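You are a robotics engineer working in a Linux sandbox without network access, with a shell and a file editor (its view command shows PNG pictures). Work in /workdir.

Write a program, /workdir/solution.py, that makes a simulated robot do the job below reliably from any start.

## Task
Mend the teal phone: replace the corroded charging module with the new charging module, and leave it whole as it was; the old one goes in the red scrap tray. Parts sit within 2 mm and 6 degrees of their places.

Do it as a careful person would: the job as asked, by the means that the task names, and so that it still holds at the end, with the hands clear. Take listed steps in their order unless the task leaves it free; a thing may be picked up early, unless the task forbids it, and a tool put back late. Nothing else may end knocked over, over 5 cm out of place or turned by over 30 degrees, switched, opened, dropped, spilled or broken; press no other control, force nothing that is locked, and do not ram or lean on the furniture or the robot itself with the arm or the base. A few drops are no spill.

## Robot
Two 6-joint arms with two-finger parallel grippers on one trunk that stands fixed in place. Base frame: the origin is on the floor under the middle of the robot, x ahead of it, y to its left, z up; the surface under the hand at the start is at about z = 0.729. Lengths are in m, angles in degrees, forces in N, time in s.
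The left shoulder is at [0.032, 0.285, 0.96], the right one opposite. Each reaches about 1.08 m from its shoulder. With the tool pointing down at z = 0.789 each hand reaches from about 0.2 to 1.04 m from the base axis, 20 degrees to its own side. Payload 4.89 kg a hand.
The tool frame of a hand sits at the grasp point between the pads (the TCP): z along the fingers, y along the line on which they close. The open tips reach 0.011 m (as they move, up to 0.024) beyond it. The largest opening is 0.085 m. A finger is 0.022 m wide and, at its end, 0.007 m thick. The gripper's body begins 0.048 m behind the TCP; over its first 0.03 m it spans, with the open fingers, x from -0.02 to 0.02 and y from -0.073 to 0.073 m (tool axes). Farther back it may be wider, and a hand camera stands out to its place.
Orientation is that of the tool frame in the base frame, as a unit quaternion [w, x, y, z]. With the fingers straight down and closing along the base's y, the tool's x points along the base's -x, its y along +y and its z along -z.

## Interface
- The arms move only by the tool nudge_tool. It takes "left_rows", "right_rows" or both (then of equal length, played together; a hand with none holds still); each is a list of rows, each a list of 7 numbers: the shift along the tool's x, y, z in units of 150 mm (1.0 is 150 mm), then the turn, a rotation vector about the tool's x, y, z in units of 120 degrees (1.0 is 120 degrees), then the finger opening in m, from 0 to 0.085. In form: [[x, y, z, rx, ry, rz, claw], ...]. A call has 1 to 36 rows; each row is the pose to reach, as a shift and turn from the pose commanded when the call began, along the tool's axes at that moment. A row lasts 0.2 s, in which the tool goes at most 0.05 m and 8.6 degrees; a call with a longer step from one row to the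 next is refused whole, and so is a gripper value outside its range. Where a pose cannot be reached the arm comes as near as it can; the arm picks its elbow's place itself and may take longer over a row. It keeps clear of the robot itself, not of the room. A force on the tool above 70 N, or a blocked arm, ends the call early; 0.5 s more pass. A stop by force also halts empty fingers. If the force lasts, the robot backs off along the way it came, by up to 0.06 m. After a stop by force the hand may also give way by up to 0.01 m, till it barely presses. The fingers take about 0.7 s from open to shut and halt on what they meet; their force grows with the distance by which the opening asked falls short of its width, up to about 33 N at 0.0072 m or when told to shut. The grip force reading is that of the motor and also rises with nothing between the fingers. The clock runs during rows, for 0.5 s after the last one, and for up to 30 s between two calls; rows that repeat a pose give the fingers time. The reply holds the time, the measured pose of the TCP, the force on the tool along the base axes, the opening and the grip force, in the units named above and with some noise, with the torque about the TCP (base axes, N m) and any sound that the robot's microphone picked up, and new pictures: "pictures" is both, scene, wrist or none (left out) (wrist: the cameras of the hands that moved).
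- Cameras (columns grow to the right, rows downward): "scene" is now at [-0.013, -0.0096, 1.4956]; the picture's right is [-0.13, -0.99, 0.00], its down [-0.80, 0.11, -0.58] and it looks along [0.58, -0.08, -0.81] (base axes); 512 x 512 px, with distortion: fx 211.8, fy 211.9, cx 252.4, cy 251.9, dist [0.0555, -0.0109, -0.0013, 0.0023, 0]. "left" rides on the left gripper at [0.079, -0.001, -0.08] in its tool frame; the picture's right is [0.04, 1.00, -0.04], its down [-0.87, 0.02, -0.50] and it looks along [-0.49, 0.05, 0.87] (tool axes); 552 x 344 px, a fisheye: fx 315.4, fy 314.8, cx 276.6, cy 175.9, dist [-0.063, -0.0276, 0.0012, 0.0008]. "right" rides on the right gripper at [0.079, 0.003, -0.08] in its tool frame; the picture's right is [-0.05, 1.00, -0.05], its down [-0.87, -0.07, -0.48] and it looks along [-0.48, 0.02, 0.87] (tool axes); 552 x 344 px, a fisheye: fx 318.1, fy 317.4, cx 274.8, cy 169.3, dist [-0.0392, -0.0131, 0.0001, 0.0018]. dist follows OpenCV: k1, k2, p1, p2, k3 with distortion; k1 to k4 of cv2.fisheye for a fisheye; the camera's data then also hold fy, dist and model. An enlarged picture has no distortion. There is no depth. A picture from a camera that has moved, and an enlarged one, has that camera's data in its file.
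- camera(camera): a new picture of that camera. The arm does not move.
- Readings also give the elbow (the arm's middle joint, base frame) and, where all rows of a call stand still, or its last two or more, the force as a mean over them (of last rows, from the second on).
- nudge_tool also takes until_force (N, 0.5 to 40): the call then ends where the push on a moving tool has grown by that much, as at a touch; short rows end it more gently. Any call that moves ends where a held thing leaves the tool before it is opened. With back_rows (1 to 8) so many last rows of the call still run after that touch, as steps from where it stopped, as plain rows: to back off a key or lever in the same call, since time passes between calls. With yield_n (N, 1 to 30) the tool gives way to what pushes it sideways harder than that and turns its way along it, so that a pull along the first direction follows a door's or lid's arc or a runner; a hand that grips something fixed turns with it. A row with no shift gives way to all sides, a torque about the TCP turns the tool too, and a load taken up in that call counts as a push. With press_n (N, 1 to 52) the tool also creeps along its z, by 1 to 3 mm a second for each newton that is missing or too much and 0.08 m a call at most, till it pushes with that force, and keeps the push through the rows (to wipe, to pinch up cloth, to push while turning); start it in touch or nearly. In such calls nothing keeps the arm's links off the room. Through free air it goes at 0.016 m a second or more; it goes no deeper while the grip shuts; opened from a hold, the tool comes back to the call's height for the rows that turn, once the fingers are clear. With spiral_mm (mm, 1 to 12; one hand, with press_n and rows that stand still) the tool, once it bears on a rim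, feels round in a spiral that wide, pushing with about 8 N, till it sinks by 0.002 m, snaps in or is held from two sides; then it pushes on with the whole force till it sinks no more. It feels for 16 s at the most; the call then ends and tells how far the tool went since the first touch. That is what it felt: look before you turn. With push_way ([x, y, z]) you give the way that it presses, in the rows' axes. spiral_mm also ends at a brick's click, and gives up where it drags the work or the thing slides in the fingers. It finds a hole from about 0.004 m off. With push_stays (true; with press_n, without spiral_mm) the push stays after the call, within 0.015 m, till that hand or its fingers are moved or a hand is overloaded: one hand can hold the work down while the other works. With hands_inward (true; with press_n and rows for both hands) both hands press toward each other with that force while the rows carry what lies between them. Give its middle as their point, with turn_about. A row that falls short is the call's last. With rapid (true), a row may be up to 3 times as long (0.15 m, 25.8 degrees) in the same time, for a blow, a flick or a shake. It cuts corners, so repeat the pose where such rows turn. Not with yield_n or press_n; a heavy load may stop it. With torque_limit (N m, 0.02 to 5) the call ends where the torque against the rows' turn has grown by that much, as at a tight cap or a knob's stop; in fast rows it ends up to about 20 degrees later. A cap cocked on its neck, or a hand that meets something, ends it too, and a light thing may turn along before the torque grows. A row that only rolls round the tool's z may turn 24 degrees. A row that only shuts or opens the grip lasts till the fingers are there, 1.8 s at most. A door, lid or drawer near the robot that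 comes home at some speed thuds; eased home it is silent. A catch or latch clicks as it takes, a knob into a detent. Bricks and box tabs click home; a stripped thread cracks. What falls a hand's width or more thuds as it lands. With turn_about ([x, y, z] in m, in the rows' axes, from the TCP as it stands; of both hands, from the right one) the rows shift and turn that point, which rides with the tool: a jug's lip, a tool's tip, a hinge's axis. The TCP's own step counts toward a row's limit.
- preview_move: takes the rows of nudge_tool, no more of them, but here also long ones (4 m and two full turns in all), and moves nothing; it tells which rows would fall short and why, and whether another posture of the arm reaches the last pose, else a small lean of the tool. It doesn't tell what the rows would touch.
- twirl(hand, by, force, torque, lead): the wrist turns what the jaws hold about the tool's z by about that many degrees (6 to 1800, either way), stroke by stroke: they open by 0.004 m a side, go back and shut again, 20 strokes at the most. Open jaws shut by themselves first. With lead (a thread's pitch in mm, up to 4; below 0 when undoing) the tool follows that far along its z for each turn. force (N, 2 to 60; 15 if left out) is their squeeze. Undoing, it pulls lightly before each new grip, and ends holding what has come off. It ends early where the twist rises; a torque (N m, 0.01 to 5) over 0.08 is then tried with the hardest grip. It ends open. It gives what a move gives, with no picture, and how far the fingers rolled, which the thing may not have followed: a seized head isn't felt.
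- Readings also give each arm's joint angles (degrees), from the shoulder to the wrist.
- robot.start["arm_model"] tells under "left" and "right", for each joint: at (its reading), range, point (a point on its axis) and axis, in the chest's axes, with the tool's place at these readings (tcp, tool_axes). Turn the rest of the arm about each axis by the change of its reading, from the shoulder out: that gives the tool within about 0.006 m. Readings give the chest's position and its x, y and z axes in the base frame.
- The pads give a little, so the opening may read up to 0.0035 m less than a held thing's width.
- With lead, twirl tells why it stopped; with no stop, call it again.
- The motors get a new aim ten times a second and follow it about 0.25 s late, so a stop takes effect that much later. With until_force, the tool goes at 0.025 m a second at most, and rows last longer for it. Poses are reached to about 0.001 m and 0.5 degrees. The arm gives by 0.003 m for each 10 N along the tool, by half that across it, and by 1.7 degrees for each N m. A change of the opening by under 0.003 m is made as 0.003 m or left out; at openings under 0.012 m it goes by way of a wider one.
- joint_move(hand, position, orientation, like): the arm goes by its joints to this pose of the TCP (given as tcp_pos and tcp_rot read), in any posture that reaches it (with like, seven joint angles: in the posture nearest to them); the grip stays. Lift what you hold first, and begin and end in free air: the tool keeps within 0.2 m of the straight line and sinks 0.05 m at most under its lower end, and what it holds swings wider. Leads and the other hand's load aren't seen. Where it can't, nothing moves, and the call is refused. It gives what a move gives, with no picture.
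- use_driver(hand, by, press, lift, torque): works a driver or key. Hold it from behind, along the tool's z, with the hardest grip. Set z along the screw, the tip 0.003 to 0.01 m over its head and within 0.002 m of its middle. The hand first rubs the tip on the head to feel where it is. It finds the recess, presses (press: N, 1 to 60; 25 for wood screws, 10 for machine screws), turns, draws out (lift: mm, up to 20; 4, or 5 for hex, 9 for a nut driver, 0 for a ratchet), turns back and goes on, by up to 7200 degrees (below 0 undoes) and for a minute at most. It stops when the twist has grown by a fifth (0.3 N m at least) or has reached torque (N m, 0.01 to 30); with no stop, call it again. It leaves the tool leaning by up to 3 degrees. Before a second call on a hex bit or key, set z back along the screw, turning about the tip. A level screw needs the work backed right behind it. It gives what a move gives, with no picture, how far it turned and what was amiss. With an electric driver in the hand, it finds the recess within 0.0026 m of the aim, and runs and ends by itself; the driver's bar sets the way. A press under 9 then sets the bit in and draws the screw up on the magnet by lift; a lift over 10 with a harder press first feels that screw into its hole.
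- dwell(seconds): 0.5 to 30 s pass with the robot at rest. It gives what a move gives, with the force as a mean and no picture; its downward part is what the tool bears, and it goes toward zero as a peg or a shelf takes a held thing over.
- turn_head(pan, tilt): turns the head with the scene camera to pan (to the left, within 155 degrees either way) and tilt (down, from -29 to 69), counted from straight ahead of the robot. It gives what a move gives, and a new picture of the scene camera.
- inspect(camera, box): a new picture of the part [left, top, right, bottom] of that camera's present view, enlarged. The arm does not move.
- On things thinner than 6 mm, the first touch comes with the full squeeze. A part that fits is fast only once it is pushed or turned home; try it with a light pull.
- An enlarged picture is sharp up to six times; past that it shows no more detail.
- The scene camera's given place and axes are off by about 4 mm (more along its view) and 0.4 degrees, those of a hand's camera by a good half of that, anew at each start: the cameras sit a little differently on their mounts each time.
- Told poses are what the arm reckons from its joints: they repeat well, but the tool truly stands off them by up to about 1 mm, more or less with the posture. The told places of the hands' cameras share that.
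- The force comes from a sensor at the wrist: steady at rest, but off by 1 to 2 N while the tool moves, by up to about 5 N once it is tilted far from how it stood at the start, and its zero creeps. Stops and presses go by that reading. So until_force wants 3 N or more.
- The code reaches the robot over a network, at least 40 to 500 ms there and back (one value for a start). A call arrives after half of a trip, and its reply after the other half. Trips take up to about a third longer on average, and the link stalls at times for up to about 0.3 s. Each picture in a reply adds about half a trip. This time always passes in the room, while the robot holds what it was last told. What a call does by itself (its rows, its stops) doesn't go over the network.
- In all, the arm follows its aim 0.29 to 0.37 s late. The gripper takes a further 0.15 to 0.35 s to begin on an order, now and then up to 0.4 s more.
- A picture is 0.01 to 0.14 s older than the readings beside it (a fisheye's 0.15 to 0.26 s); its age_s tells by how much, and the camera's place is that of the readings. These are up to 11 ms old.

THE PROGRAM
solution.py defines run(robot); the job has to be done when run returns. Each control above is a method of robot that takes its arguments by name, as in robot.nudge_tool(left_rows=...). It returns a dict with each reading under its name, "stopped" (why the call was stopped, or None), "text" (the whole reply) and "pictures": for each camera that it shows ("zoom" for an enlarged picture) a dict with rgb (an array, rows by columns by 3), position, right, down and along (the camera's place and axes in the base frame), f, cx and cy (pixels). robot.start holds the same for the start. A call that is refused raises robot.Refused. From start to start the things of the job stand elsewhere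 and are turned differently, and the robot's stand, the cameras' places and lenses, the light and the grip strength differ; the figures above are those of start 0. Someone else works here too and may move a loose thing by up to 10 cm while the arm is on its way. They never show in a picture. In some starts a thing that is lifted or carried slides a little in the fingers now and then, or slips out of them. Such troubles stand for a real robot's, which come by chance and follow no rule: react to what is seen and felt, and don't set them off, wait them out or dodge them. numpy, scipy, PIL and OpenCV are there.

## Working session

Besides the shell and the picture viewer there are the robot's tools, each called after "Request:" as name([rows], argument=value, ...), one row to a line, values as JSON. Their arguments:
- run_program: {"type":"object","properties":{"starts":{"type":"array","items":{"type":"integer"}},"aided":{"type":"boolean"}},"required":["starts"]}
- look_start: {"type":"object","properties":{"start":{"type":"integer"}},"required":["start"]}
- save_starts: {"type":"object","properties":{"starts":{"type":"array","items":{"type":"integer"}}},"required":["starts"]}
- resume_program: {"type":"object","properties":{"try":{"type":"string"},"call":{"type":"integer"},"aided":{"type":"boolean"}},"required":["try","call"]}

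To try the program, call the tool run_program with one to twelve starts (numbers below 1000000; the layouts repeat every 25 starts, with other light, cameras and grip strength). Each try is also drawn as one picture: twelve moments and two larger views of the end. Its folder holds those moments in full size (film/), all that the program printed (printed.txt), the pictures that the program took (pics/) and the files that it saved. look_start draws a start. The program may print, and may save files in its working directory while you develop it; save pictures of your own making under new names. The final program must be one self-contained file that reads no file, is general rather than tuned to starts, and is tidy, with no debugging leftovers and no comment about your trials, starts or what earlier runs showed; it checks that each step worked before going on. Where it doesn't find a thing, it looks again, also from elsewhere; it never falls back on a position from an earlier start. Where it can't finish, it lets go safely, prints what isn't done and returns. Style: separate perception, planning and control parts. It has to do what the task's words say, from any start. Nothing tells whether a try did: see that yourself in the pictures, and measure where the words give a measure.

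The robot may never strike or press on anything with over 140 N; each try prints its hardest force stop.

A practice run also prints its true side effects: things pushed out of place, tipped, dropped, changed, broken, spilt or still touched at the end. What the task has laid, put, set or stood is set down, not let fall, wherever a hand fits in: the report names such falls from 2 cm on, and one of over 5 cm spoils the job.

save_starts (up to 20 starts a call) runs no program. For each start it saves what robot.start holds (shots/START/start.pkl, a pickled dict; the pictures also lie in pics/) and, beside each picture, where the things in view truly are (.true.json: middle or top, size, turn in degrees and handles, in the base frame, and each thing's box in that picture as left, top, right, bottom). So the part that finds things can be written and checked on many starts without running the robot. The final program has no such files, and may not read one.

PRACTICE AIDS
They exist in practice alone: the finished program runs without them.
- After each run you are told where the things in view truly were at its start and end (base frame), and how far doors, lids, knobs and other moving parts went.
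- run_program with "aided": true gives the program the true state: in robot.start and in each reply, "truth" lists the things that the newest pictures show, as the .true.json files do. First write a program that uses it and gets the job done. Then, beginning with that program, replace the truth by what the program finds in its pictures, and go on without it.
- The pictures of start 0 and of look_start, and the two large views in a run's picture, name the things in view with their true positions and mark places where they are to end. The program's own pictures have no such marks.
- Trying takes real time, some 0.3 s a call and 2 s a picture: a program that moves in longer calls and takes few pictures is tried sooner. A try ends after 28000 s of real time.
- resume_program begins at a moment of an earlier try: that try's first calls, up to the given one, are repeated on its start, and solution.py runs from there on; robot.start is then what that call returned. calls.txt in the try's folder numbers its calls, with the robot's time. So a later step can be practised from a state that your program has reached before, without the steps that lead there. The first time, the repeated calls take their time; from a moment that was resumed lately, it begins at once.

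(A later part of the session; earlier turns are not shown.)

```bash
cd /workdir && cat src/5_scout.py
```

```text
# ======================================================================================================
# Looking round: perception for which the head or the hand has to move
# ======================================================================================================

WORK_AREA = np.array([0.70, 0.0, 0.757])        # middle of the hands' reach, at about the holder's height
FOUND = 0.72                                    # score at which a close look counts


class Scout:
    def __init__(self, robot, hands):
        self.robot, self.hand = robot, hands[0]
        self.wrists = {hand: Camera(robot, hand.side, robot.start["pictures"][hand.side], hand) for hand in hands}
        self.scene = Camera(robot, "scene", robot.start["pictures"]["scene"])
        self.bench = None
        self.first_view = None                  # of the bench, before any part was moved
        self.vain_hunts = 0                     # each makes the next look come from another side

    @property
    def wrist(self):
        return self.wrists[self.hand]

    def face(self, point):
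        x, y, z = point - self.scene.mount[:3, 3]
        reply = ask(self.robot, "turn_head", pan=float(np.degrees(np.arctan2(y, x))),
                    tilt=float(min(np.degrees(np.arctan2(-z, np.hypot(x, y))), 65)))
        self.scene.mount = told_pose(reply["pictures"]["scene"])

    # ---- the phone

    def find_phone(self):
        shapes = [Shape(CLOSED_PHONE, scale) for scale in (0.95, 1.0, 1.05)]
        self.hand.withdraw()
        for aside in (0.0, 0.25, -0.25):
            centre = WORK_AREA + (0, aside, 0)
            self.face(centre)
            view = self.scene.look(square(centre, 0.31))
            sighting = best(search(view, shape, centre, 0.25) for shape in shapes)
            if sighting.score > 0.2:
                balance_white(view, sighting.pose)
                return view, sighting.pose
        raise Setback("the phone is not to be seen")

    def glance(self):
        """Where the head camera sees the phone and the tray."""
        self.bench = Bench(self.find_phone()[1], 1.0, self.hand.arm)
        self.look_over_bench()
        return self.bench.phone, self.bench.tray

    def measure_phone(self, phone):
        """Look at the holder's screws from several sides, which also shows how the hand camera truly sits."""
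        views, scale = [], 1.0
        self.wrist.correction = np.eye(4)
        for station in 2 * SURVEY_STATIONS:
            self.hand.travel(self.hand.arm.leant(phone @ station, phone[2, 3]), phone[2, 3] + 0.06, opening=0.012)
            view = self.wrist.look(apply(phone, SCREWS * (1.3, 2.4, 0) * MM))
            if not views:
                phone = best(search(view, Shape(CLOSED_PHONE), view.slide(phone[:3, 3], phone[2, 3] + lift), 0.04,
                                    yaw_of(phone) + np.arange(-8, 9)) for lift in np.arange(-0.024, 0.025, 0.006)).pose
                balance_white(view, phone)
            views.append(view)
            marks = screw_marks(views, phone, scale)
            if len(marks) >= 3:
                phone, scale, self.wrist.correction, miss = survey_holder(marks, phone)
                if len(views) >= len(SURVEY_STATIONS) and len(marks) >= 9 and miss < 0.3:
                    return phone, scale
        raise Setback("the holder's screws were not seen clearly")

    def touch_off(self, phone, scale):
        """Touch the cover to tie the camera's heights to the fingertips."""
        top, opening = Bench(phone, scale, self.hand.arm).touch(COVER, (Hold(20, 0), Hold(20, 0, (-50, 0))))
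        self.hand.travel(raised(top, 0.012), top[2, 3] + 0.02, opening)
        if not self.hand.feel(raised(top, -0.014)):
            raise Setback("the cover was not felt where it was seen")
        error = self.hand.pose[2, 3] - top[2, 3]
        self.hand.move(raised(top, error + 0.012))
        self.wrist.correction = shifted(self.wrist.correction, self.wrist.mount[2, :3] * error)
        return raised(phone, error)

    def survey(self):
        self.scene.correction = np.eye(4)
        view, seen = self.find_phone()
        phone, scale = self.measure_phone(seen)
        self.bench = Bench(self.touch_off(phone, scale), scale, self.hand.arm)
        self.scene.correction = pose((phone[:3, 3] - view.slide(seen[:3, 3], phone[2, 3])) @ view.told[:3, :3])
        return self.bench

    # ---- the mat and the tray

    def bench_centre(self, level, aside=0.0):
        return at_height(shifted(self.bench.phone, (-0.1, aside - 0.08, 0)), self.bench.level(level))[:3, 3]

    def look_over_bench(self):
        """Find the bare mat and the scrap tray with the head camera, turning the head if need be."""
        bench = self.bench
        self.hand.withdraw()
        for aside in (0.0, -0.25, 0.25):
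            centre = self.bench_centre(MAT_LEVEL, aside)
            if aside:
                self.face(centre)
            view = self.scene.look(square(centre, 0.33))
            if not aside:
                bench.mat_points, bench.mat_room = find_free_mat(view, centre, 0.36)
            self.first_view = self.first_view or view
            tray = find_tray(view, self.bench_centre(BOARD_LEVEL + TRAY_HEIGHT / 2, aside), 0.42)
            if tray.score > 0.5:
                bench.tray = tray.pose
                return
        raise Setback("the scrap tray is not to be seen")

    def tray_below(self, near):
        """Look for the tray round a place with the hand camera; returns whether it is there."""
        centre = np.r_[near[:2, 3], self.bench.level(BOARD_LEVEL + TRAY_HEIGHT / 2)]
        tray = find_tray(self.wrist.look(square(centre, 0.09)), centre, 0.16)
        self.bench.tray = tray.pose if tray.score > 0.3 else None
        return self.bench.tray is not None

    def lies_in_tray(self, part):
        bench, place = self.bench, self.bench.places[part]
        if not bench.at_tray_height(place):
            return False
        self.hand.travel(self.viewpoint(part, place, 0.085), bench.travel_level, MAX_OPENING)
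        return self.tray_below(place) and bench.within_tray(place)

    # ---- the parts

    def viewpoint(self, part, place, height, back=0.0):
        arm, turn = self.hand.arm, (0, 45, -45)[self.vain_hunts % 3]
        hover = self.bench.hover(self.bench.hold(part, place), place, height) @ pose(yaw=turn)
        return arm.leant(arm.turned_to(hover) @ pose((-back, 0, 0)), place[2, 3])

    def look_closely(self, part, place, margin):
        bench = self.bench
        opening = bench.width(bench.hold(part, place)) + 0.016
        self.hand.travel(self.viewpoint(part, place, 0.025), bench.travel_level, opening)
        return self.wrist.look(apply(place, bench.shapes[part].surround(margin)))

    def confirm(self, part, place):
        """The exact pose of a part that lies within a few millimetres of a place, or None."""
        view = self.look_closely(part, place, 0.008)
        sighting = fit([view], self.bench.shapes[part], place, (3, 3, 1, 1.5, 1.5, 4),
                       sunk=self.bench.lies_in_seat(part, place) or self.bench.within_tray(place))
        return sighting.pose if sighting.score > FOUND else None

    def seek(self, part, near, half):
        """The pose of a part that lies in any way within a square round a place, or None."""
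        bench, shape = self.bench, self.bench.shapes[part]
        if not bench.within_reach(near):
            return None
        near = pose(near[:3, 3], yaw_of(bench.phone))
        self.hand.travel(self.viewpoint(part, near, 0.11, back=0.04), bench.travel_level, MAX_OPENING)
        wide = self.wrist.look(square(near[:3, 3], shape.radius / 2 + 0.08))
        rough = recognise(wide, shape, near[:3, 3], half, bench.resting_levels(part))
        if rough.score < 0.3 or not bench.within_reach(rough.pose):
            return None
        close = self.look_closely(part, rough.pose, 0.015)
        place = fit_leaning([wide, close], shape, rough.pose, sunk=bench.lies_in_seat(part, rough.pose)).pose
        sighting = best(fit([close], shape, place, (2, 2, 1.5, 3, 3, 3), sunk)
                        for sunk in {False, bench.over_phone(place) or bench.within_tray(place)})
        if part in UNDERSIDES.values() and bench.over_phone(place) and part.blocks[0].colour == "black":
            return None                     # the clamps and the phone's frame pass for a plain black underside
        return sighting.pose if sighting.score > FOUND else None

    def newcomer(self, part):
        """Where the head camera sees something of a part's colour that was not there at first, or None."""
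        self.hand.withdraw()
        view = self.scene.look(square(self.bench_centre(MAT_LEVEL), 0.33))
        place = find_newcomer(self.first_view, view, part.blocks[0].colour, self.bench_centre(BOARD_LEVEL + 8), 0.33,
                              self.bench.others(part))
        return place if place is not None and self.bench.within_reach(place) else None

    def lookalikes(self, part):
        """The places at which the head camera sees something like a part."""
        shape, doubtful = self.bench.shapes[part], []
        for y, x in product((-0.11, 0.11, -0.33, 0.33), (0.0, -0.23)):
            self.hand.withdraw()
            centre = np.r_[self.bench.phone[:2, 3] + (x, y), self.bench.level(BOARD_LEVEL) + shape.height]
            sighting = search(self.scene.look(square(centre, 0.125 + shape.radius / 2)), shape, centre, 0.125)
            if sighting.score > 0.45:
                yield sighting.pose
            else:
                doubtful.append(sighting)
        for sighting in sorted(doubtful, key=lambda s: -s.score)[:3]:
            yield sighting.pose

    def hunt(self, part, last):
        """The side of a lost part that is up, and its pose."""
        if last is not None and (found := self.seek(part, last, 0.08)) is not None:
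            return part, found
        underside, stray = UNDERSIDES[part], self.newcomer(part)
        rounds = [(part, [stray], 0.04), (underside, [stray], 0.04), (part, self.lookalikes(part), 0.08)]
        if stray is None or self.vain_hunts % 2:
            rounds.append((underside, [last], 0.08))
        for side, places, half in rounds:
            for near in places:
                if near is not None and (found := self.seek(side, near, half)) is not None:
                    return side, found
        self.vain_hunts += 1
        raise Setback(f"the {part.name} is not to be seen") if stray is None else Stray(part, stray)

    def locate(self, part):
        """Find a part and note its place; returns the side of it that is up."""
        bench = self.bench
        side = UNDERSIDES[part] if UNDERSIDES[part] in bench.places else part
        last = bench.places.get(side)
        found = None if last is None else self.confirm(side, last)
        if found is None:
            side, found = self.hunt(part, last)
        if part == STRIP and abs(yaw_of(inv(last) @ found)) > 90:
            found = found @ pose(yaw=180)       # its ends look alike: keep it the way round that it was
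        bench.note(side, found if tilt_of(found) > 2 else levelled(found))
        self.vain_hunts = 0
        return side

    def in_fingers(self, part, grip):
        """How a held part sits in the hand's frame, given how it last did, or None."""
        shape, hand = self.bench.shapes[part], self.hand
        view = self.wrist.look(apply(hand.pose @ grip, shape.surround(0.012)))
        freedom = (np.array([(3, 0.7, 2), (1, 4, 1.5)]) @ np.abs(grip[:3, :3])).ravel()
        sighting = fit([view], shape, hand.pose @ grip, freedom)
        if sighting.score < 0.85:
            tips = pose((0, 0, -finger_reach(hand.width)))
            slides = [tips @ pose((x * MM, 0, 0), pitch=pitch) @ inv(tips)
                      for x in range(-9, 10, 3) for pitch in (0, -8, 8, -18, 18)]
            sighting = best([sighting] + [fit([view], shape, hand.pose @ slide @ grip, freedom) for slide in slides])
        return inv(hand.pose) @ sighting.pose if sighting.score > FOUND - 0.1 else None
```

```bash
cd /workdir && cat src/6_job.py; cat dev/hooks.py; cat build.sh; cat dev/modgrip.py
```

```text
# ======================================================================================================
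# The job
# ======================================================================================================

ATTEMPTS = 12
SQUEEZE = 5.0 * MM          # how far the opening asked falls short of a held part's width
HARD_SQUEEZE = 8.0 * MM


class Repair:
    def __init__(self, robot):
        self.hand, self.helper = Hand(robot, "right"), Hand(robot, "left")
        self.scout = Scout(robot, (self.hand, self.helper))
        self.bench = None
        self.held = self.hold = None        # the part in the fingers, and how it was taken
        self.grip = None                    # its pose in the hand's frame
        self.stubborn = set()               # fitted parts that a gentle grip has not pulled free
        self.rakes = 0                      # since a part was last picked up; each goes another way

    # ---- handling parts

    def grasp(self, part):
        """Close the fingers on the sides of a part."""
        bench, hand, place = self.bench, self.hand, self.bench.places[part]
        hold = bench.hold(part, place)
        width, grasp = bench.width(hold), hand.arm.turned_to(bench.grasp(hold, place))
        bench.misses[part] += 1
        if not hand.arm.reaches(grasp):
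            raise Setback(f"the {part.name} is out of reach")
        above = grasp @ pose((0, 0, (hold.depth + 3) * MM))
        hand.travel(at_height(above, max(above[2, 3], bench.travel_level)), bench.travel_level, width + hold.play * MM)
        if not hand.feel(above, pace=4 * MM):
            hand.feel(grasp, pace=1.5 * MM)
        if (inv(grasp) @ hand.pose)[2, 3] > 0.55 * hold.depth * MM:
            raise Setback(f"the fingers do not get down beside the {part.name}")
        if not hand.close_on(width, HARD_SQUEEZE if part in self.stubborn else SQUEEZE):
            raise Setback(f"the fingers did not close on the {part.name}")
        self.held, self.hold, self.grip = part, hold, inv(hand.pose) @ place

    def pull(self):
        """Draw the held part straight up out of its snap fit."""
        part, hand = self.held, self.hand
        stroke = 0.026 if part in self.stubborn else 0.016
        self.stubborn.add(part)
        hand.sounds = ""
        try:
            hand.move(raised(hand.aim, stroke), pace=3 * MM)
        finally:
            if "pop" in hand.sounds:
                self.bench.fitted.remove(part)
                self.stubborn.remove(part)
        if part in self.bench.fitted:
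            raise Setback(f"the {part.name} did not come free")

    def pick(self, part):
        self.grasp(part)
        if part in self.bench.fitted:
            self.pull()
        else:
            self.hand.move(raised(self.hand.aim, 0.008), pace=3 * MM, settle=0)
        self.bench.misses[part] = self.rakes = 0

    def check_grip(self):
        """See how the held part now sits between the fingers."""
        if not self.hand.holds(self.bench.width(self.hold)):
            raise Setback(f"the {self.held.name} has left the fingers")
        grip = self.scout.in_fingers(self.held, self.grip)
        if grip is None:
            raise Setback(f"the {self.held.name} has shifted in the fingers")
        self.grip = grip

    def carry(self, target):
        """Bring the held part over a place, level and just high enough."""
        level = self.bench.carry_level(self.held)
        start, goal = (at_height(place, level) @ inv(self.grip)
                       for place in (levelled(self.hand.aim @ self.grip), target))
        if tilt_of(inv(self.hand.aim) @ start) > 3:
            self.hand.move(at_height(self.hand.aim, start[2, 3]), start, pace=0.012, settle=0)
        self.hand.travel(goal, goal[2, 3], pace=0.022)

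    def lower(self, target):
        """Lower the held part till it rests; returns how far above the place that is."""
        hand, goal = self.hand, target @ inv(self.grip)
        hand.move(at_height(goal, hand.aim[2, 3]), pace=0.012, settle=0)
        if not hand.feel(raised(goal, 4 * MM), pace=3.5 * MM) and not hand.feel(raised(goal, -12 * MM)):
            raise Setback(f"the {self.held.name} found no rest")
        return hand.pose[2, 3] - goal[2, 3]

    def release(self):
        bench, part, hand = self.bench, self.held, self.hand
        bench.note(part, bench.seat(part) if part in bench.fitted else hand.pose @ self.grip)
        self.held = None
        hand.open_to(bench.width(self.hold) + min(self.hold.play, 6) * MM)
        hand.move(at_height(hand.aim, max(bench.travel_level, hand.aim[2, 3] + 0.012)), pace=0.012, settle=0)

    def park(self, checked=True):
        """Lay the held part on the bare mat, as near to the phone's way round as a quarter turn of the wrist allows."""
        yaw = yaw_of(self.grip) - np.clip(yaw_of(self.grip), -90, 90)
        spot = self.bench.parking(self.held, yaw, self.hand.arm)
        self.carry(spot)
        if checked:
            self.check_grip()
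        if self.lower(spot) > 3 * MM and checked:
            self.bench.keep_off(spot)
            raise Setback("something lies on the mat where the part was to go")
        self.release()

    def hand_over(self):
        """Pass the part that is held by its underside to the other hand, which takes it by its face."""
        bench, giver, taker = self.bench, self.hand, self.helper
        offer = giver.arm.own(OFFER)
        hold, grasp, place = bench.takeover(self.held, offer @ self.grip, self.hold)
        giver.withdraw(STANDBY)
        taker.swing_toward(grasp, bench.width(hold) + hold.play * MM)
        giver.swing_toward(offer)
        giver.move(offer)
        taker.move(grasp @ pose((0, 0, 0.02)))
        if taker.feel(grasp, pace=2 * MM) or not taker.close_on(bench.width(hold), SQUEEZE):
            raise Setback(f"the other hand did not get hold of the {self.held.name}")
        opening = bench.width(self.hold) + hold.play * MM
        self.hand, self.held, self.hold, self.grip = taker, OTHER_SIDE[self.held], hold, inv(taker.pose) @ place
        giver.open_to(opening)

    def turn_over(self, underside):
        """Lay a part that lies on its face on the mat, face up."""
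        giver, taker = self.hand, self.helper
        self.pick(underside)
        try:
            self.hand_over()
        finally:
            with suppress(Setback):
                if self.hand is giver:
                    taker.open_to(taker.width + 0.012)
            giver.withdraw()
            with suppress(Setback):
                if self.hand is taker:
                    self.let_go()
            self.hand = giver
            taker.withdraw()

    def rake(self, part, spots):
        """Draw a part into the open by one of some spots on it; one that stands on edge is laid flat by that."""
        bench, hand = self.bench, self.hand
        way = bench.ways_out(part, spots)[self.rakes % 3]
        self.rakes += 1
        start = at_height(way @ pose((-3 * MM, 0, 0)), bench.travel_level + 0.02)
        start = hand.arm.leant(start @ pose(yaw=180 * (abs(hand.arm.wrist_turn(start)) > 90)), bench.travel_level)
        hand.travel(start, start[2, 3], opening=0)
        for _ in range(3):
            if hand.feel(at_height(hand.aim, bench.level(MAT_LEVEL - 4) + finger_reach(0)), pace=2 * MM):
                hand.drag(shifted(hand.aim, way[:3, 0] * RAKE_STROKE / 3))
        hand.move(at_height(hand.aim, start[2, 3]), pace=0.012)

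    def bring_to_hand(self, part):
        """Locate a part, raking it out if it cannot be taken as it lies; returns the side of it that is up."""
        try:
            side = self.scout.locate(part)
            if not self.bench.hemmed_in(side):
                return side
            self.bench.misses[side] = 0
            self.rake(side, self.bench.hold_spots(side))
        except Stray as stray:
            self.rake(part, [stray.place])
        return self.scout.locate(part)

    def find(self, part):
        """Where a part lies, after turning it over if it has fallen on its face."""
        if self.bring_to_hand(part) != part:
            self.turn_over(UNDERSIDES[part])
            if self.scout.locate(part) != part:
                raise Setback(f"the {part.name} still lies on its face")
        return self.bench.places[part]

    def let_go(self):
        """After a setback: lay down what is still held, or note where it was lost, and lift the hand clear."""
        hand = self.hand
        hand.point_down()
        if self.held and hand.squeezes:
            try:
                hand.move(hand.pose)
                if self.held not in self.bench.fitted:
                    self.park(checked=False)
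            except Setback:
                if self.held and hand.squeezes:
                    hand.feel(at_height(hand.aim, self.bench.level(MAT_LEVEL)), pace=2 * MM)
        if self.held:
            self.release()
        elif not self.bench or hand.aim[2, 3] < self.bench.travel_level - MM:
            touches = hand.width > hand.opening + 0.7 * MM
            hand.open_to(hand.width + 5 * MM if touches else hand.opening)
            hand.move(raised(hand.pose, 0.02), pace=0.012)

    def feel_top(self, home):
        """How far above its fitted height the fingertips meet a part."""
        self.hand.feel(raised(home, -4 * MM))
        return self.hand.pose[2, 3] - home[2, 3]

    def press_home(self, part):
        """Press a part that lies in its seat till it snaps; returns whether it is felt to have gone down."""
        bench, hand = self.bench, self.hand
        home, opening = bench.touch(part, part.presses)
        hand.travel(raised(home, 6 * MM), bench.travel_level, opening)
        hand.sounds = ""
        proud = self.feel_top(home)
        if proud < (PROUD + 1.5) * MM:
            hand.press(most=48)
            proud = self.feel_top(home)
        hand.move(at_height(home, bench.travel_level), settle=0)
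        if "snap" in hand.sounds or abs(proud) < 0.5 * MM:
            bench.fitted.add(part)
            bench.places[part] = bench.seat(part)
        return part in bench.fitted and abs(proud) < PROUD * MM

    # ---- the steps

    def choose_hand(self):
        self.helper.withdraw()
        phone, tray = self.scout.glance()
        self.hand, self.helper = sorted((self.hand, self.helper), key=lambda hand: hand.arm.strain(phone, tray))
        self.scout.hand = self.hand

    def survey(self):
        self.bench = self.scout.survey()

    def take_out(self, part):
        self.find(part)
        self.pick(part)
        self.park()

    def scrap(self, part):
        """Lay a part in the scrap tray, unless it is seen to lie there."""
        bench, scout = self.bench, self.scout
        side = self.bring_to_hand(part)
        if scout.lies_in_tray(side):
            return
        if bench.tray is None:
            scout.look_over_bench()
            side = scout.locate(part)
        self.pick(side)
        for _ in range(3):
            expected = bench.tray
            self.carry(bench.scrap_place(self.grip))
            if not scout.tray_below(expected):
                raise Setback("the scrap tray is no longer where it stood")
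            if apart(bench.tray, expected) < 0.012:
                break
        self.check_grip()
        if self.lower(bench.scrap_place(self.grip)) > 6 * MM:
            bench.tray = None
            raise Setback("the corroded module does not get down into the tray")
        self.release()
        if not scout.lies_in_tray(scout.locate(part)):
            raise Setback("the corroded module is not in the tray")

    def put_in(self, part):
        """Lay a part in its seat and press it home; a hold that will not do in the phone is changed on the mat."""
        bench = self.bench
        if not bench.lies_in_seat(part, self.find(part)):
            self.pick(part)
            reached = self.hand.arm.reaches(bench.grasp(self.hold, bench.seat(part)))
            if self.hold not in part.holds or abs(yaw_of(self.grip)) > 135 or not reached:
                self.park()
                self.find(part)
                self.pick(part)
            self.carry(bench.seat(part))
            self.check_grip()
            if abs(tilt_of(self.grip) - abs(self.hold.lean)) > 6:
                raise Setback(f"the {part.name} has tipped in the fingers")
            if self.lower(raised(bench.seat(part), PROUD * MM)) > 2.5 * MM:
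                raise Setback(f"the {part.name} does not get down into its seat")
            self.release()
            if not bench.lies_in_seat(part, self.find(part)):
                raise Setback(f"the {part.name} does not lie in its seat")
        if not self.press_home(part):
            self.find(part)
            self.pick(part)
            raise Setback(f"the {part.name} did not snap home")

    def steps(self):
        """Each step in words, with the method that does it and its arguments."""
        return [("find the phone and the scrap tray", self.choose_hand),
                ("measure the phone", self.survey),
                ("find the bare mat", self.scout.look_over_bench),
                *[(f"take out the {part.name}", self.take_out, part) for part in STACK[::-1]],
                ("put the corroded module in the scrap tray", self.scrap, OLD_MODULE),
                *[(f"fit the {part.name}", self.put_in, part) for part in (NEW_MODULE, *STACK)],
                ("see that the corroded module lies in the scrap tray", self.scrap, OLD_MODULE)]

    def persist(self, step, *arguments):
        """Do a step, starting it afresh after each setback."""
        for attempts_left in reversed(range(ATTEMPTS)):
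            try:
                return step(*arguments)
            except Setback as setback:
                if not attempts_left:
                    raise
                print(f"Trying again: {setback}")
            with suppress(Setback):
                self.let_go()


def run(robot):
    repair = Repair(robot)
    remaining = repair.steps()
    while remaining:
        _, step, *arguments = remaining[0]
        try:
            repair.persist(step, *arguments)
        except Setback as setback:
            # Once the corroded module is out, the phone can be built up first; the last step comes back to it.
            if step != repair.scrap or OLD_MODULE in repair.bench.fitted or len(remaining) == 1:
                print(f"Stopped: {setback}. Not done: {'; '.join(name for name, *_ in remaining)}.")
                break
        remaining.pop(0)
    else:
        print("The phone is mended and the corroded module lies in the scrap tray.")
    with suppress(Setback):
        repair.let_go()
        repair.hand.withdraw()


# ---------------- development hooks
import pickle as _pk, time as _tm, traceback as _tb, builtins as _bi
np.set_printoptions(precision=2, suppress=True, linewidth=220)
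_S = dict(t=0, call=0, pic=0, truth={}, rep=None, calls=[])
_TN = {"back cover": "teal back cover", "battery": "flat battery", "speaker box": "speaker box", "link strip": "link strip",
       "corroded module": "corroded charging module", "new module": "charging module"}
_TN.update({'overturned ' + k: v for k, v in list(_TN.items())})
def _log(*a):
    with open('log.txt', 'a') as f: _bi.print('%3d %5.1f' % (_S['call'], _S['t']), *a, file=f)
def print(*a):
    _log('PRINT', *a); _bi.print(*[str(x)[:150] for x in a])
def _ps(T):
    e = Rotation.from_matrix(T[:3, :3]).as_euler('ZYX', degrees=True)
    return '(%.1f %.1f %.1f | %.1f %.1f %.1f)' % (*(T[:3, 3] * 1000), *e)
class _Robot:
    def __init__(s, r):
        s._r = r; s.start = r.start; s.Refused = r.Refused
    def __getattr__(s, n):
        def f(**k):
            if n == 'nudge_tool' and _S.get('drop') and len(k.get(_S['rep'].hand.side + '_rows', ())) > 6: r = _drop(s._r, k[_S['rep'].hand.side + '_rows'])
            else: r = getattr(s._r, n)(**k)
            _S['call'] += 1; _S['t'] = r.get('time', _S['t'])
            for t in r.get('truth', []): _S['truth'][t['name']] = (t, _S['call'])
            if n == 'inspect': _S['pic'] += 1
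            c = dict(r); c['pictures'] = {a: {x: (y if x != 'rgb' else y.shape) for x, y in b.items()} for a, b in r.get('pictures', {}).items()}
            _S['calls'].append((n, k, c))
            return r
        return f
_DROPS = 0
def _drop(robot, rows):
    _S['drop'] = 0; rng = _S['rng']; h = _S['rep'].hand; b = _S['rep'].bench
    P = np.array([apply(inv(b.phone) @ h.aim @ h.TOOL_AXES, np.array(r[:3]) * 0.15) for r in rows])
    near = [i for i in range(1, len(rows) - 1) if abs(P[i, 0]) < 0.16 and abs(P[i, 1]) < 0.24] or [2]
    i = max(int(rng.choice(near)) - 2, 0)
    rows = [list(r[:6]) + [min(r[6] + 0.014, 0.085) if n >= i else r[6]] for n, r in enumerate(rows[:i + 4])]
    r = robot.nudge_tool(**{h.side + '_rows': rows}); t = r['text']
    r = robot.nudge_tool(**{h.side + '_rows': [[0] * 6 + [h.opening]] * 3}); r['stopped'] = 'TEST DROP: the held thing left the tool'
    _log('  DROP', _S['rep'].held.name, [l for l in t.splitlines() if l.startswith('heard')])
    return r
def _maybe_drop(s, target):
    rng = _S.setdefault('rng', np.random.default_rng(int(s.bench.phone[0, 3] * 1e9) + int(_tm.time())))
    key = (s.held.name, _S.get('step'))
    if key not in _S.setdefault('dropped', set()) and rng.random() < _DROPS: _S['drop'] = 1
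    _S['dropped'].add(key)
def _wrap(owner, name, after=None, before=None):
    g = globals(); old = getattr(owner, name) if owner else g[name]
    def new(*a, **k):
        if before: before(*a, **k)
        r = old(*a, **k)
        if after: after(r, *a, **k)
        return r
    setattr(owner, name, new) if owner else g.__setitem__(name, new)
def _rel(T):
    b = _S['rep'].scout.bench
    return _ps(inv(b.phone) @ T) if b else _ps(T)
def _play_after(r, h, poses, **o):
    tip = h.pose @ pose((0, 0, -finger_reach(h.width)))
    snd = [l for l in _S['calls'][-1][2]['text'].splitlines() if l.startswith(('heard', 'stops so'))]
    _log('    mv' + 'L' * (h.side == 'left'), 'F' if o else ' ', 'tip', _rel(tip), 'err', (h.aim[:3, 3] - h.pose[:3, 3]) * 1000, 'w %.1f/%.1f g %.0f' % (h.width * 1000, h.opening * 1000, _S['calls'][-1][2][h.side + '_grasp_force']), 'f', h.force, *snd, (r or '')[28:70])
_wrap(Hand, '_play', _play_after)
_wrap(Camera, 'look', lambda v, *a: setattr(v, 'id', _S['pic']))
def _name(shape):
    b = _S['rep'].scout.bench
    return next((p for p, s in b.shapes.items() if s is shape), None) if b else None
def _fit_after(r, views, shape, guess, *a, **k):
    p = _name(shape); b = _S['rep'].scout.bench; tr = ''
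    if p and _TN[p.name] in _S['truth']:
        t, c = _S['truth'][_TN[p.name]]
        mid = apply(r.pose, [(shape.points[:, 0].max() + shape.points[:, 0].min()) / 2, 0, -shape.height / 2])
        tr = 'vs truth%s %s yaw %.1f tilt %d' % ('' if c == _S['call'] else '(old)', (mid - t['centre']) * 1000, wrap(yaw_of(r.pose) - t['yaw'] - 90), t['tilt'])
    _log('  fit', p.name if p else '', [v.id for v in views], 'score %.2f' % r.score, 'seat', _ps(inv(b.seat(p)) @ r.pose) if p else '', 'chg', _ps(inv(guess) @ r.pose), tr)
_wrap(None, 'fit', _fit_after)
_wrap(None, 'search', lambda r, v, sh, *a, **k: _log('  search', getattr(_name(sh), 'name', ''), v.id, 'score %.2f' % r.score, _ps(r.pose)))
_wrap(None, 'find_tray', lambda r, v, *a: _log('  tray', v.id, 'score %.2f' % r.score, _ps(r.pose), [_S['truth'].get('red scrap tray', [{}])[0].get(k) for k in ('centre', 'yaw')]))
_wrap(None, 'survey_holder', lambda r, m, g: _log('  survey', len(m), _ps(r[0]), 'scale %.4f' % r[1], 'cam', _ps(r[2]), 'miss %.3f' % r[3]))
_wrap(None, 'balance_white', lambda r, v, p: _log('  balance', v.camera.name, v.camera.balance, 'light %.0f' % v.light))
_wrap(Repair, '__init__', lambda r, s, rb: _S.__setitem__('rep', s))
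_wrap(Scout, 'touch_off', lambda r, s, p, sc: _log('  touch_off %.2f' % ((r[2, 3] - p[2, 3]) * 1000), _S['truth'].get('phone body', [None])[0]))
for _n in ('take_out', 'scrap', 'put_in', 'grasp', 'carry', 'lower', 'press_home', 'seek', 'hunt', 'let_go', 'turn_over', 'rake'):
    _wrap(Repair if hasattr(Repair, _n) else Scout, _n, None, lambda s, *a, _n=_n, **k: _log(('== ' if _n in ('take_out', 'scrap', 'put_in', 'loosen') else ' -') + _n, *[x.name for x in a if isinstance(x, Part)]))
for _n in ('take_out', 'scrap', 'put_in'): _wrap(Repair, _n, None, lambda *a, _n=_n: _S.__setitem__('step', _n))
_wrap(Repair, 'carry', lambda *a: _S.__setitem__('drop', 0), _maybe_drop)
_wrap(Repair, 'lower', lambda r, *a: _log('  rest %.1f' % (r * 1000)))
_wrap(Repair, 'feel_top', lambda r, *a: _log('  proud %.1f' % (r * 1000)))
_wrap(Scout, 'in_fingers', lambda r, s, p, g: _log('  slide', p.name, _ps(inv(g) @ r) if r is not None else None))
_wrap(None, 'find_screw', lambda r, v, n, h: r is None and _log('  no screw', v.id, n * 1000))
_wrap(Scout, 'newcomer', lambda r, s, p: _log('  newcomer', p.name, _S['pic'], None if r is None else _ps(r), _S['truth'].get(_TN[p.name], [{}])[0].get('centre')))
_FORCE = {}      # phone x in cm -> (side, how far the phone is made to seem)
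def _chosen(r, s):
    p = s.scout.bench.phone[:3, 3]; key = min(_FORCE, key=lambda k: np.hypot(*(np.array(k) - p[:2])), default=None)
    if key is not None and np.hypot(*(np.array(key) - p[:2])) < 0.03:
        side, far = _FORCE[key]
        if s.hand.side != side: s.hand, s.helper = s.helper, s.hand; s.scout.hand = s.hand
        if far:
            d = far - s.hand.arm.stretch(np.array(key)); Arm.SPAN -= d; globals()['UPRIGHT_REACH'] -= d
    _log('  hand', s.hand.side, 'phone %.3f tray %.3f span %.3f' % (s.hand.arm.stretch(p), s.hand.arm.stretch(s.scout.bench.tray[:3, 3]), Arm.SPAN))
_wrap(Repair, 'choose_hand', _chosen)
_wrap(Repair, 'grasp', lambda r, s, p: _log('  hold', s.hold))
_run = run
def run(robot):
    t0 = _tm.time()
    try:
        _run(_Robot(robot))
    except Exception:
        _log(_tb.format_exc()); _bi.print(_tb.format_exc()[-400:])
    st = dict(robot.start); st['pictures'] = {a: {x: (y if x != 'rgb' else y.shape) for x, y in b.items()} for a, b in st['pictures'].items()}
    _pk.dump((st, _S['calls']), open('calls.pkl', 'wb'))
    _log('real %.0f s cpu %.0f s pics %d' % (_tm.time() - t0, _tm.process_time(), _S['pic']))
#!/bin/bash
# build.sh [dev [drop chance]]
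cd /workdir; cat src/[1-6]_*.py > solution.py; cp solution.py dev/final.py
[ "$1" = dev ] && cat dev/hooks.py >> solution.py
[ -n "$2" ] && printf '\n_DROPS = %s\n' $2 >> solution.py
python3 -c "import solution" 
import glob,re,os,sys,numpy as np
rows=[]
for r in sorted(glob.glob('/workdir/runs/0*')):
    f=r+'/log.txt'
    if not os.path.exists(f) or int(os.path.basename(r)[:3])<int(sys.argv[1]): continue
    T=open(f).read(); L=T.splitlines(); sc=re.findall(r'scale (\S+) cam',T)
    if not sc: continue
    sc=float(sc[-1])
    for i,l in enumerate(L):
        if '-grasp corroded' in l or '-grasp new' in l:
            mv=[];res='?'
            for k in L[i+1:i+14]:
                a=re.search(r'mvL? (F?)\s+tip \((\S+) (\S+) (\S+) \| (\S+) (\S+) (\S+)\) err \[(.*?)\] w (\S+)/(\S+) g (\S+) f \[(.*?)\](.*)',k)
                if a: mv.append(a)
                if 'PRINT' in k: res=k.split('again:')[-1][:34]; break
                if '-carry' in k: res='ok'; break
            F=[j for j,a in enumerate(mv) if a[1]]
            if not F or len(mv)<F[-1]+2: continue
            d=mv[F[-1]]
            if abs(float(d[2])+50)>8 or abs(float(d[3]))>5: continue
            c=mv[F[-1]+1:F[-1]+3]; top=5.9*sc
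            rows.append((abs(round(float(d[5])/90)),sc,'%s %s s%.2f lean%3d y%5.1f deep %.1f %s fz%4.1f -> %s %s'%(os.path.basename(r).replace('_start',':').ljust(7),l.split()[3][:3],sc,float(d[6]),float(d[3]),top-float(d[4]),'T' if 'force' in d[13] else '-',float(d[12].split()[2]),' '.join('%.1f(w%+.1f fz%.0f)'%(top-float(a[4]),float(a[9])-(23 if abs(float(d[5]))>45 else 41.8)*sc,float(a[12].split()[2])) for a in c),res)))
for h in (1,0):
    print('SIDES' if h else 'ENDS')
    for r in sorted(rows):
        if r[0]==h: print(r[2])
```

```bash
cd /workdir && python3 dev/modgrip.py 34 | cut -c1-150
```

```text
SIDES
038:13  cor s0.90 lean  0 y  0.0 deep 2.1 - fz 0.3 -> 1.8(w-0.8 fz3) 0.3(w-9.2 fz6)  the fingers did not close on the 
038:13  cor s0.90 lean  0 y -0.1 deep 2.5 - fz 0.6 -> 2.4(w+0.0 fz1) 2.3(w+0.0 fz1) ok
038:13  cor s0.90 lean  0 y -0.2 deep 2.3 - fz 0.5 -> 2.2(w+0.0 fz1) 2.1(w+0.0 fz0)  stopped in row 5 (left hand): the
038:13  cor s0.90 lean  0 y -0.3 deep 1.9 - fz 0.1 -> 0.9(w-1.2 fz4) 0.2(w-8.5 fz6)  the fingers did not close on the 
038:39  cor s0.92 lean  0 y  0.1 deep 2.5 - fz 0.9 -> 2.5(w-0.2 fz1) 2.5(w-0.2 fz3) ok
038:36  cor s0.93 lean  0 y -0.6 deep 2.4 - fz 0.4 -> 2.4(w-0.0 fz1) 2.3(w-0.0 fz0) ok
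038:153 cor s0.93 lean -4 y  0.1 deep 2.0 - fz 1.4 -> 1.9(w+0.0 fz0) 2.0(w+7.2 fz1)  stopped in row 1 (right hand): th
038:153 cor s0.93 lean -4 y -0.6 deep 1.1 - fz 0.0 -> 1.6(w+0.0 fz2) 1.8(w+0.0 fz0) ok
034:78  cor s0.94 lean  0 y  0.1 deep 1.2 - fz 0.2 -> 1.3(w+0.0 fz0) 1.3(w+0.0 fz0) ok
034:78  cor s0.94 lean  0 y -0.2 deep 2.7 - fz 0.8 -> 2.6(w+0.0 fz3) 2.7(w+0.0 fz3) ok
036:128 cor s0.94 lean  0 y -0.2 deep 2.3 - fz 1.4 -> 2.2(w-0.1 fz1) 2.2(w-0.1 fz1) ok
036:103 cor s0.94 lean  0 y -1.0 deep 2.2 - fz 0.3 -> 2.2(w+0.2 fz0) 2.3(w+0.2 fz1) ok
034:80  cor s0.95 lean  0 y -0.4 deep 2.4 - fz 1.3 -> 2.3(w-0.2 fz1) 2.2(w-0.2 fz3) ok
036:130 cor s0.95 lean  0 y  0.2 deep 2.7 - fz 1.0 -> 2.5(w+0.1 fz2) 2.5(w+0.1 fz3)  stopped in row 1 (right hand): th
035:105 cor s0.95 lean  0 y  0.3 deep 2.6 - fz 2.0 -> 2.5(w+0.1 fz2) 2.5(w-0.2 fz4) ok
036:129 cor s0.97 lean  0 y -0.4 deep 2.6 - fz 1.6 -> 2.5(w+0.0 fz2) 2.5(w+0.0 fz3) ok
034:79  cor s0.97 lean  0 y -1.0 deep 2.6 - fz 0.6 -> 2.5(w+0.1 fz1) 2.4(w+0.1 fz1) ok
035:104 cor s0.97 lean  0 y -0.5 deep 2.2 - fz 0.3 -> 2.2(w-0.0 fz1) 2.2(w-0.0 fz2) ok
034:84  cor s0.97 lean  0 y -0.6 deep 2.8 - fz 1.7 -> 2.5(w+0.1 fz1) 2.5(w+0.1 fz3) ok
036:134 cor s0.97 lean  0 y -0.0 deep 2.5 - fz 0.2 -> 2.4(w-0.0 fz1) 2.4(w-0.0 fz3) ok
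035:109 cor s0.97 lean  0 y -1.1 deep 1.8 - fz 0.0 -> 1.1(w-1.3 fz2) 0.2(w-5.2 fz6)  the fingers did not close on the 
036:133 cor s0.98 lean  0 y  0.2 deep 2.7 - fz 0.4 -> 2.6(w-0.1 fz1) 2.5(w-0.1 fz0) ok
034:83  cor s0.98 lean  0 y -0.2 deep 2.6 - fz 1.1 -> 2.5(w-0.1 fz2) 2.4(w-0.1 fz1) ok
035:108 cor s0.98 lean  0 y -0.0 deep 2.6 - fz 0.9 -> 2.7(w-0.2 fz1) 2.6(w-0.2 fz1) ok
034:76  cor s0.98 lean  0 y -1.0 deep 2.4 - fz 0.8 -> 2.4(w+0.2 fz1) 2.4(w-0.2 fz1) ok
035:101 cor s0.98 lean  0 y -0.9 deep 2.7 - fz 0.9 -> 2.7(w-0.2 fz1) 2.7(w-0.2 fz2) ok
036:126 cor s0.98 lean  0 y -0.5 deep 2.6 - fz 2.1 -> 2.4(w-0.0 fz0) 2.5(w-0.0 fz3) ok
035:107 cor s0.99 lean  0 y -0.2 deep 2.7 - fz 1.2 -> 2.6(w+0.1 fz3) 2.6(w+0.1 fz4) ok
034:82  cor s0.99 lean  0 y -0.9 deep 2.6 - fz 0.5 -> 2.7(w+0.1 fz-0) 2.6(w+0.1 fz3) ok
036:132 cor s0.99 lean  0 y -0.4 deep 2.8 - fz 1.7 -> 2.7(w+0.1 fz0) 2.7(w+0.1 fz2) ok
038:37  cor s0.99 lean  0 y -0.4 deep 2.3 - fz-0.5 -> 2.3(w+0.1 fz0) 2.3(w+0.1 fz-0) ok
038:152 cor s0.99 lean  0 y -0.9 deep 2.9 - fz 3.3 -> 2.8(w+8.8 fz3) 2.8(w+0.0 fz2) ok
034:77  cor s1.00 lean  0 y -0.3 deep 2.7 - fz 0.6 -> 2.6(w-0.0 fz1) 2.6(w-0.0 fz3) ok
034:75  cor s1.00 lean  0 y -0.3 deep 2.6 - fz 0.1 -> 2.6(w+0.2 fz1) 2.6(w-0.1 fz3) ok
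036:127 cor s1.00 lean  0 y -0.5 deep 2.9 - fz 1.0 -> 2.8(w-0.2 fz1) 2.8(w-0.2 fz-0) ok
038:150 cor s1.00 lean -1 y -0.6 deep 2.6 - fz 1.5 -> 2.5(w+0.2 fz0) 2.5(w+0.2 fz2) ok
038:150 cor s1.00 lean -2 y  0.3 deep 2.3 - fz 0.9 -> 2.3(w+0.2 fz1) 2.4(w+8.6 fz2)  stopped in row 1 (right hand): th
038:150 cor s1.00 lean -3 y  0.1 deep 2.4 - fz 2.7 -> -0.2(w-1.0 fz-0) 1.1(w-0.6 fz3)  the fingers did not close on the 
035:102 cor s1.00 lean  0 y -0.1 deep 2.7 - fz 0.4 -> 2.6(w-0.1 fz-0) 2.6(w-0.1 fz0) ok
035:100 cor s1.00 lean  0 y -0.0 deep 2.3 - fz-0.2 -> 2.5(w+0.2 fz-0) 2.5(w+0.2 fz0) ok
036:125 cor s1.00 lean  0 y  0.1 deep 2.8 - fz 1.2 -> 2.8(w+9.0 fz1) 2.7(w+0.1 fz3) ok
034:81  cor s1.02 lean  0 y -0.1 deep 2.6 - fz 0.6 -> 2.4(w+8.1 fz0) 2.8(w+0.1 fz1) ok
035:106 cor s1.02 lean  0 y -0.3 deep 2.6 - fz 0.2 -> 2.6(w+0.1 fz1) 2.6(w+0.1 fz2) ok
036:131 cor s1.02 lean  0 y -0.2 deep 2.9 - fz 1.3 -> 2.7(w+0.1 fz2) 2.7(w+0.1 fz2) ok
ENDS
038:13  cor s0.90 lean  0 y  0.3 deep 3.1 - fz 1.4 -> 0.4(w-4.9 fz8) 0.2(w-9.4 fz8)  the fingers did not close on the 
038:13  cor s0.90 lean  0 y  0.6 deep 2.3 - fz-0.3 -> 1.8(w-0.1 fz2) 0.1(w-8.1 fz8)  the fingers did not close on the 
038:13  cor s0.90 lean  0 y  0.6 deep 2.9 - fz 1.5 -> 2.4(w-0.1 fz3) 0.0(w-6.9 fz1)  the fingers did not close on the 
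038:153 cor s0.93 lean -1 y -0.2 deep 2.3 - fz 0.3 -> -0.1(w-4.7 fz7) -0.1(w-4.7 fz7)  the fingers did not close on the 
036:130 cor s0.95 lean  0 y  0.1 deep 2.7 - fz 0.3 -> 2.4(w-0.2 fz3) 2.3(w-0.2 fz3) ok
036:130 new s0.95 lean  0 y  0.0 deep 0.2 - fz 0.7 -> 0.7(w-0.2 fz1) -1.3(w-6.1 fz5)  the fingers did not close on the 
035:109 cor s0.97 lean  0 y  0.3 deep 2.5 - fz 0.4 -> 2.2(w-0.3 fz2) 2.2(w-0.3 fz2) ok
038:150 cor s1.00 lean -3 y  0.3 deep 2.4 - fz 0.1 -> -1.3(w-1.0 fz-0) 0.3(w-1.0 fz5)  stopped in row 1 (right hand): th
038:150 cor s1.00 lean -4 y -0.0 deep 2.4 - fz 1.1 -> 1.5(w-0.2 fz3) -0.7(w-9.0 fz2)  the fingers did not close on the 
```

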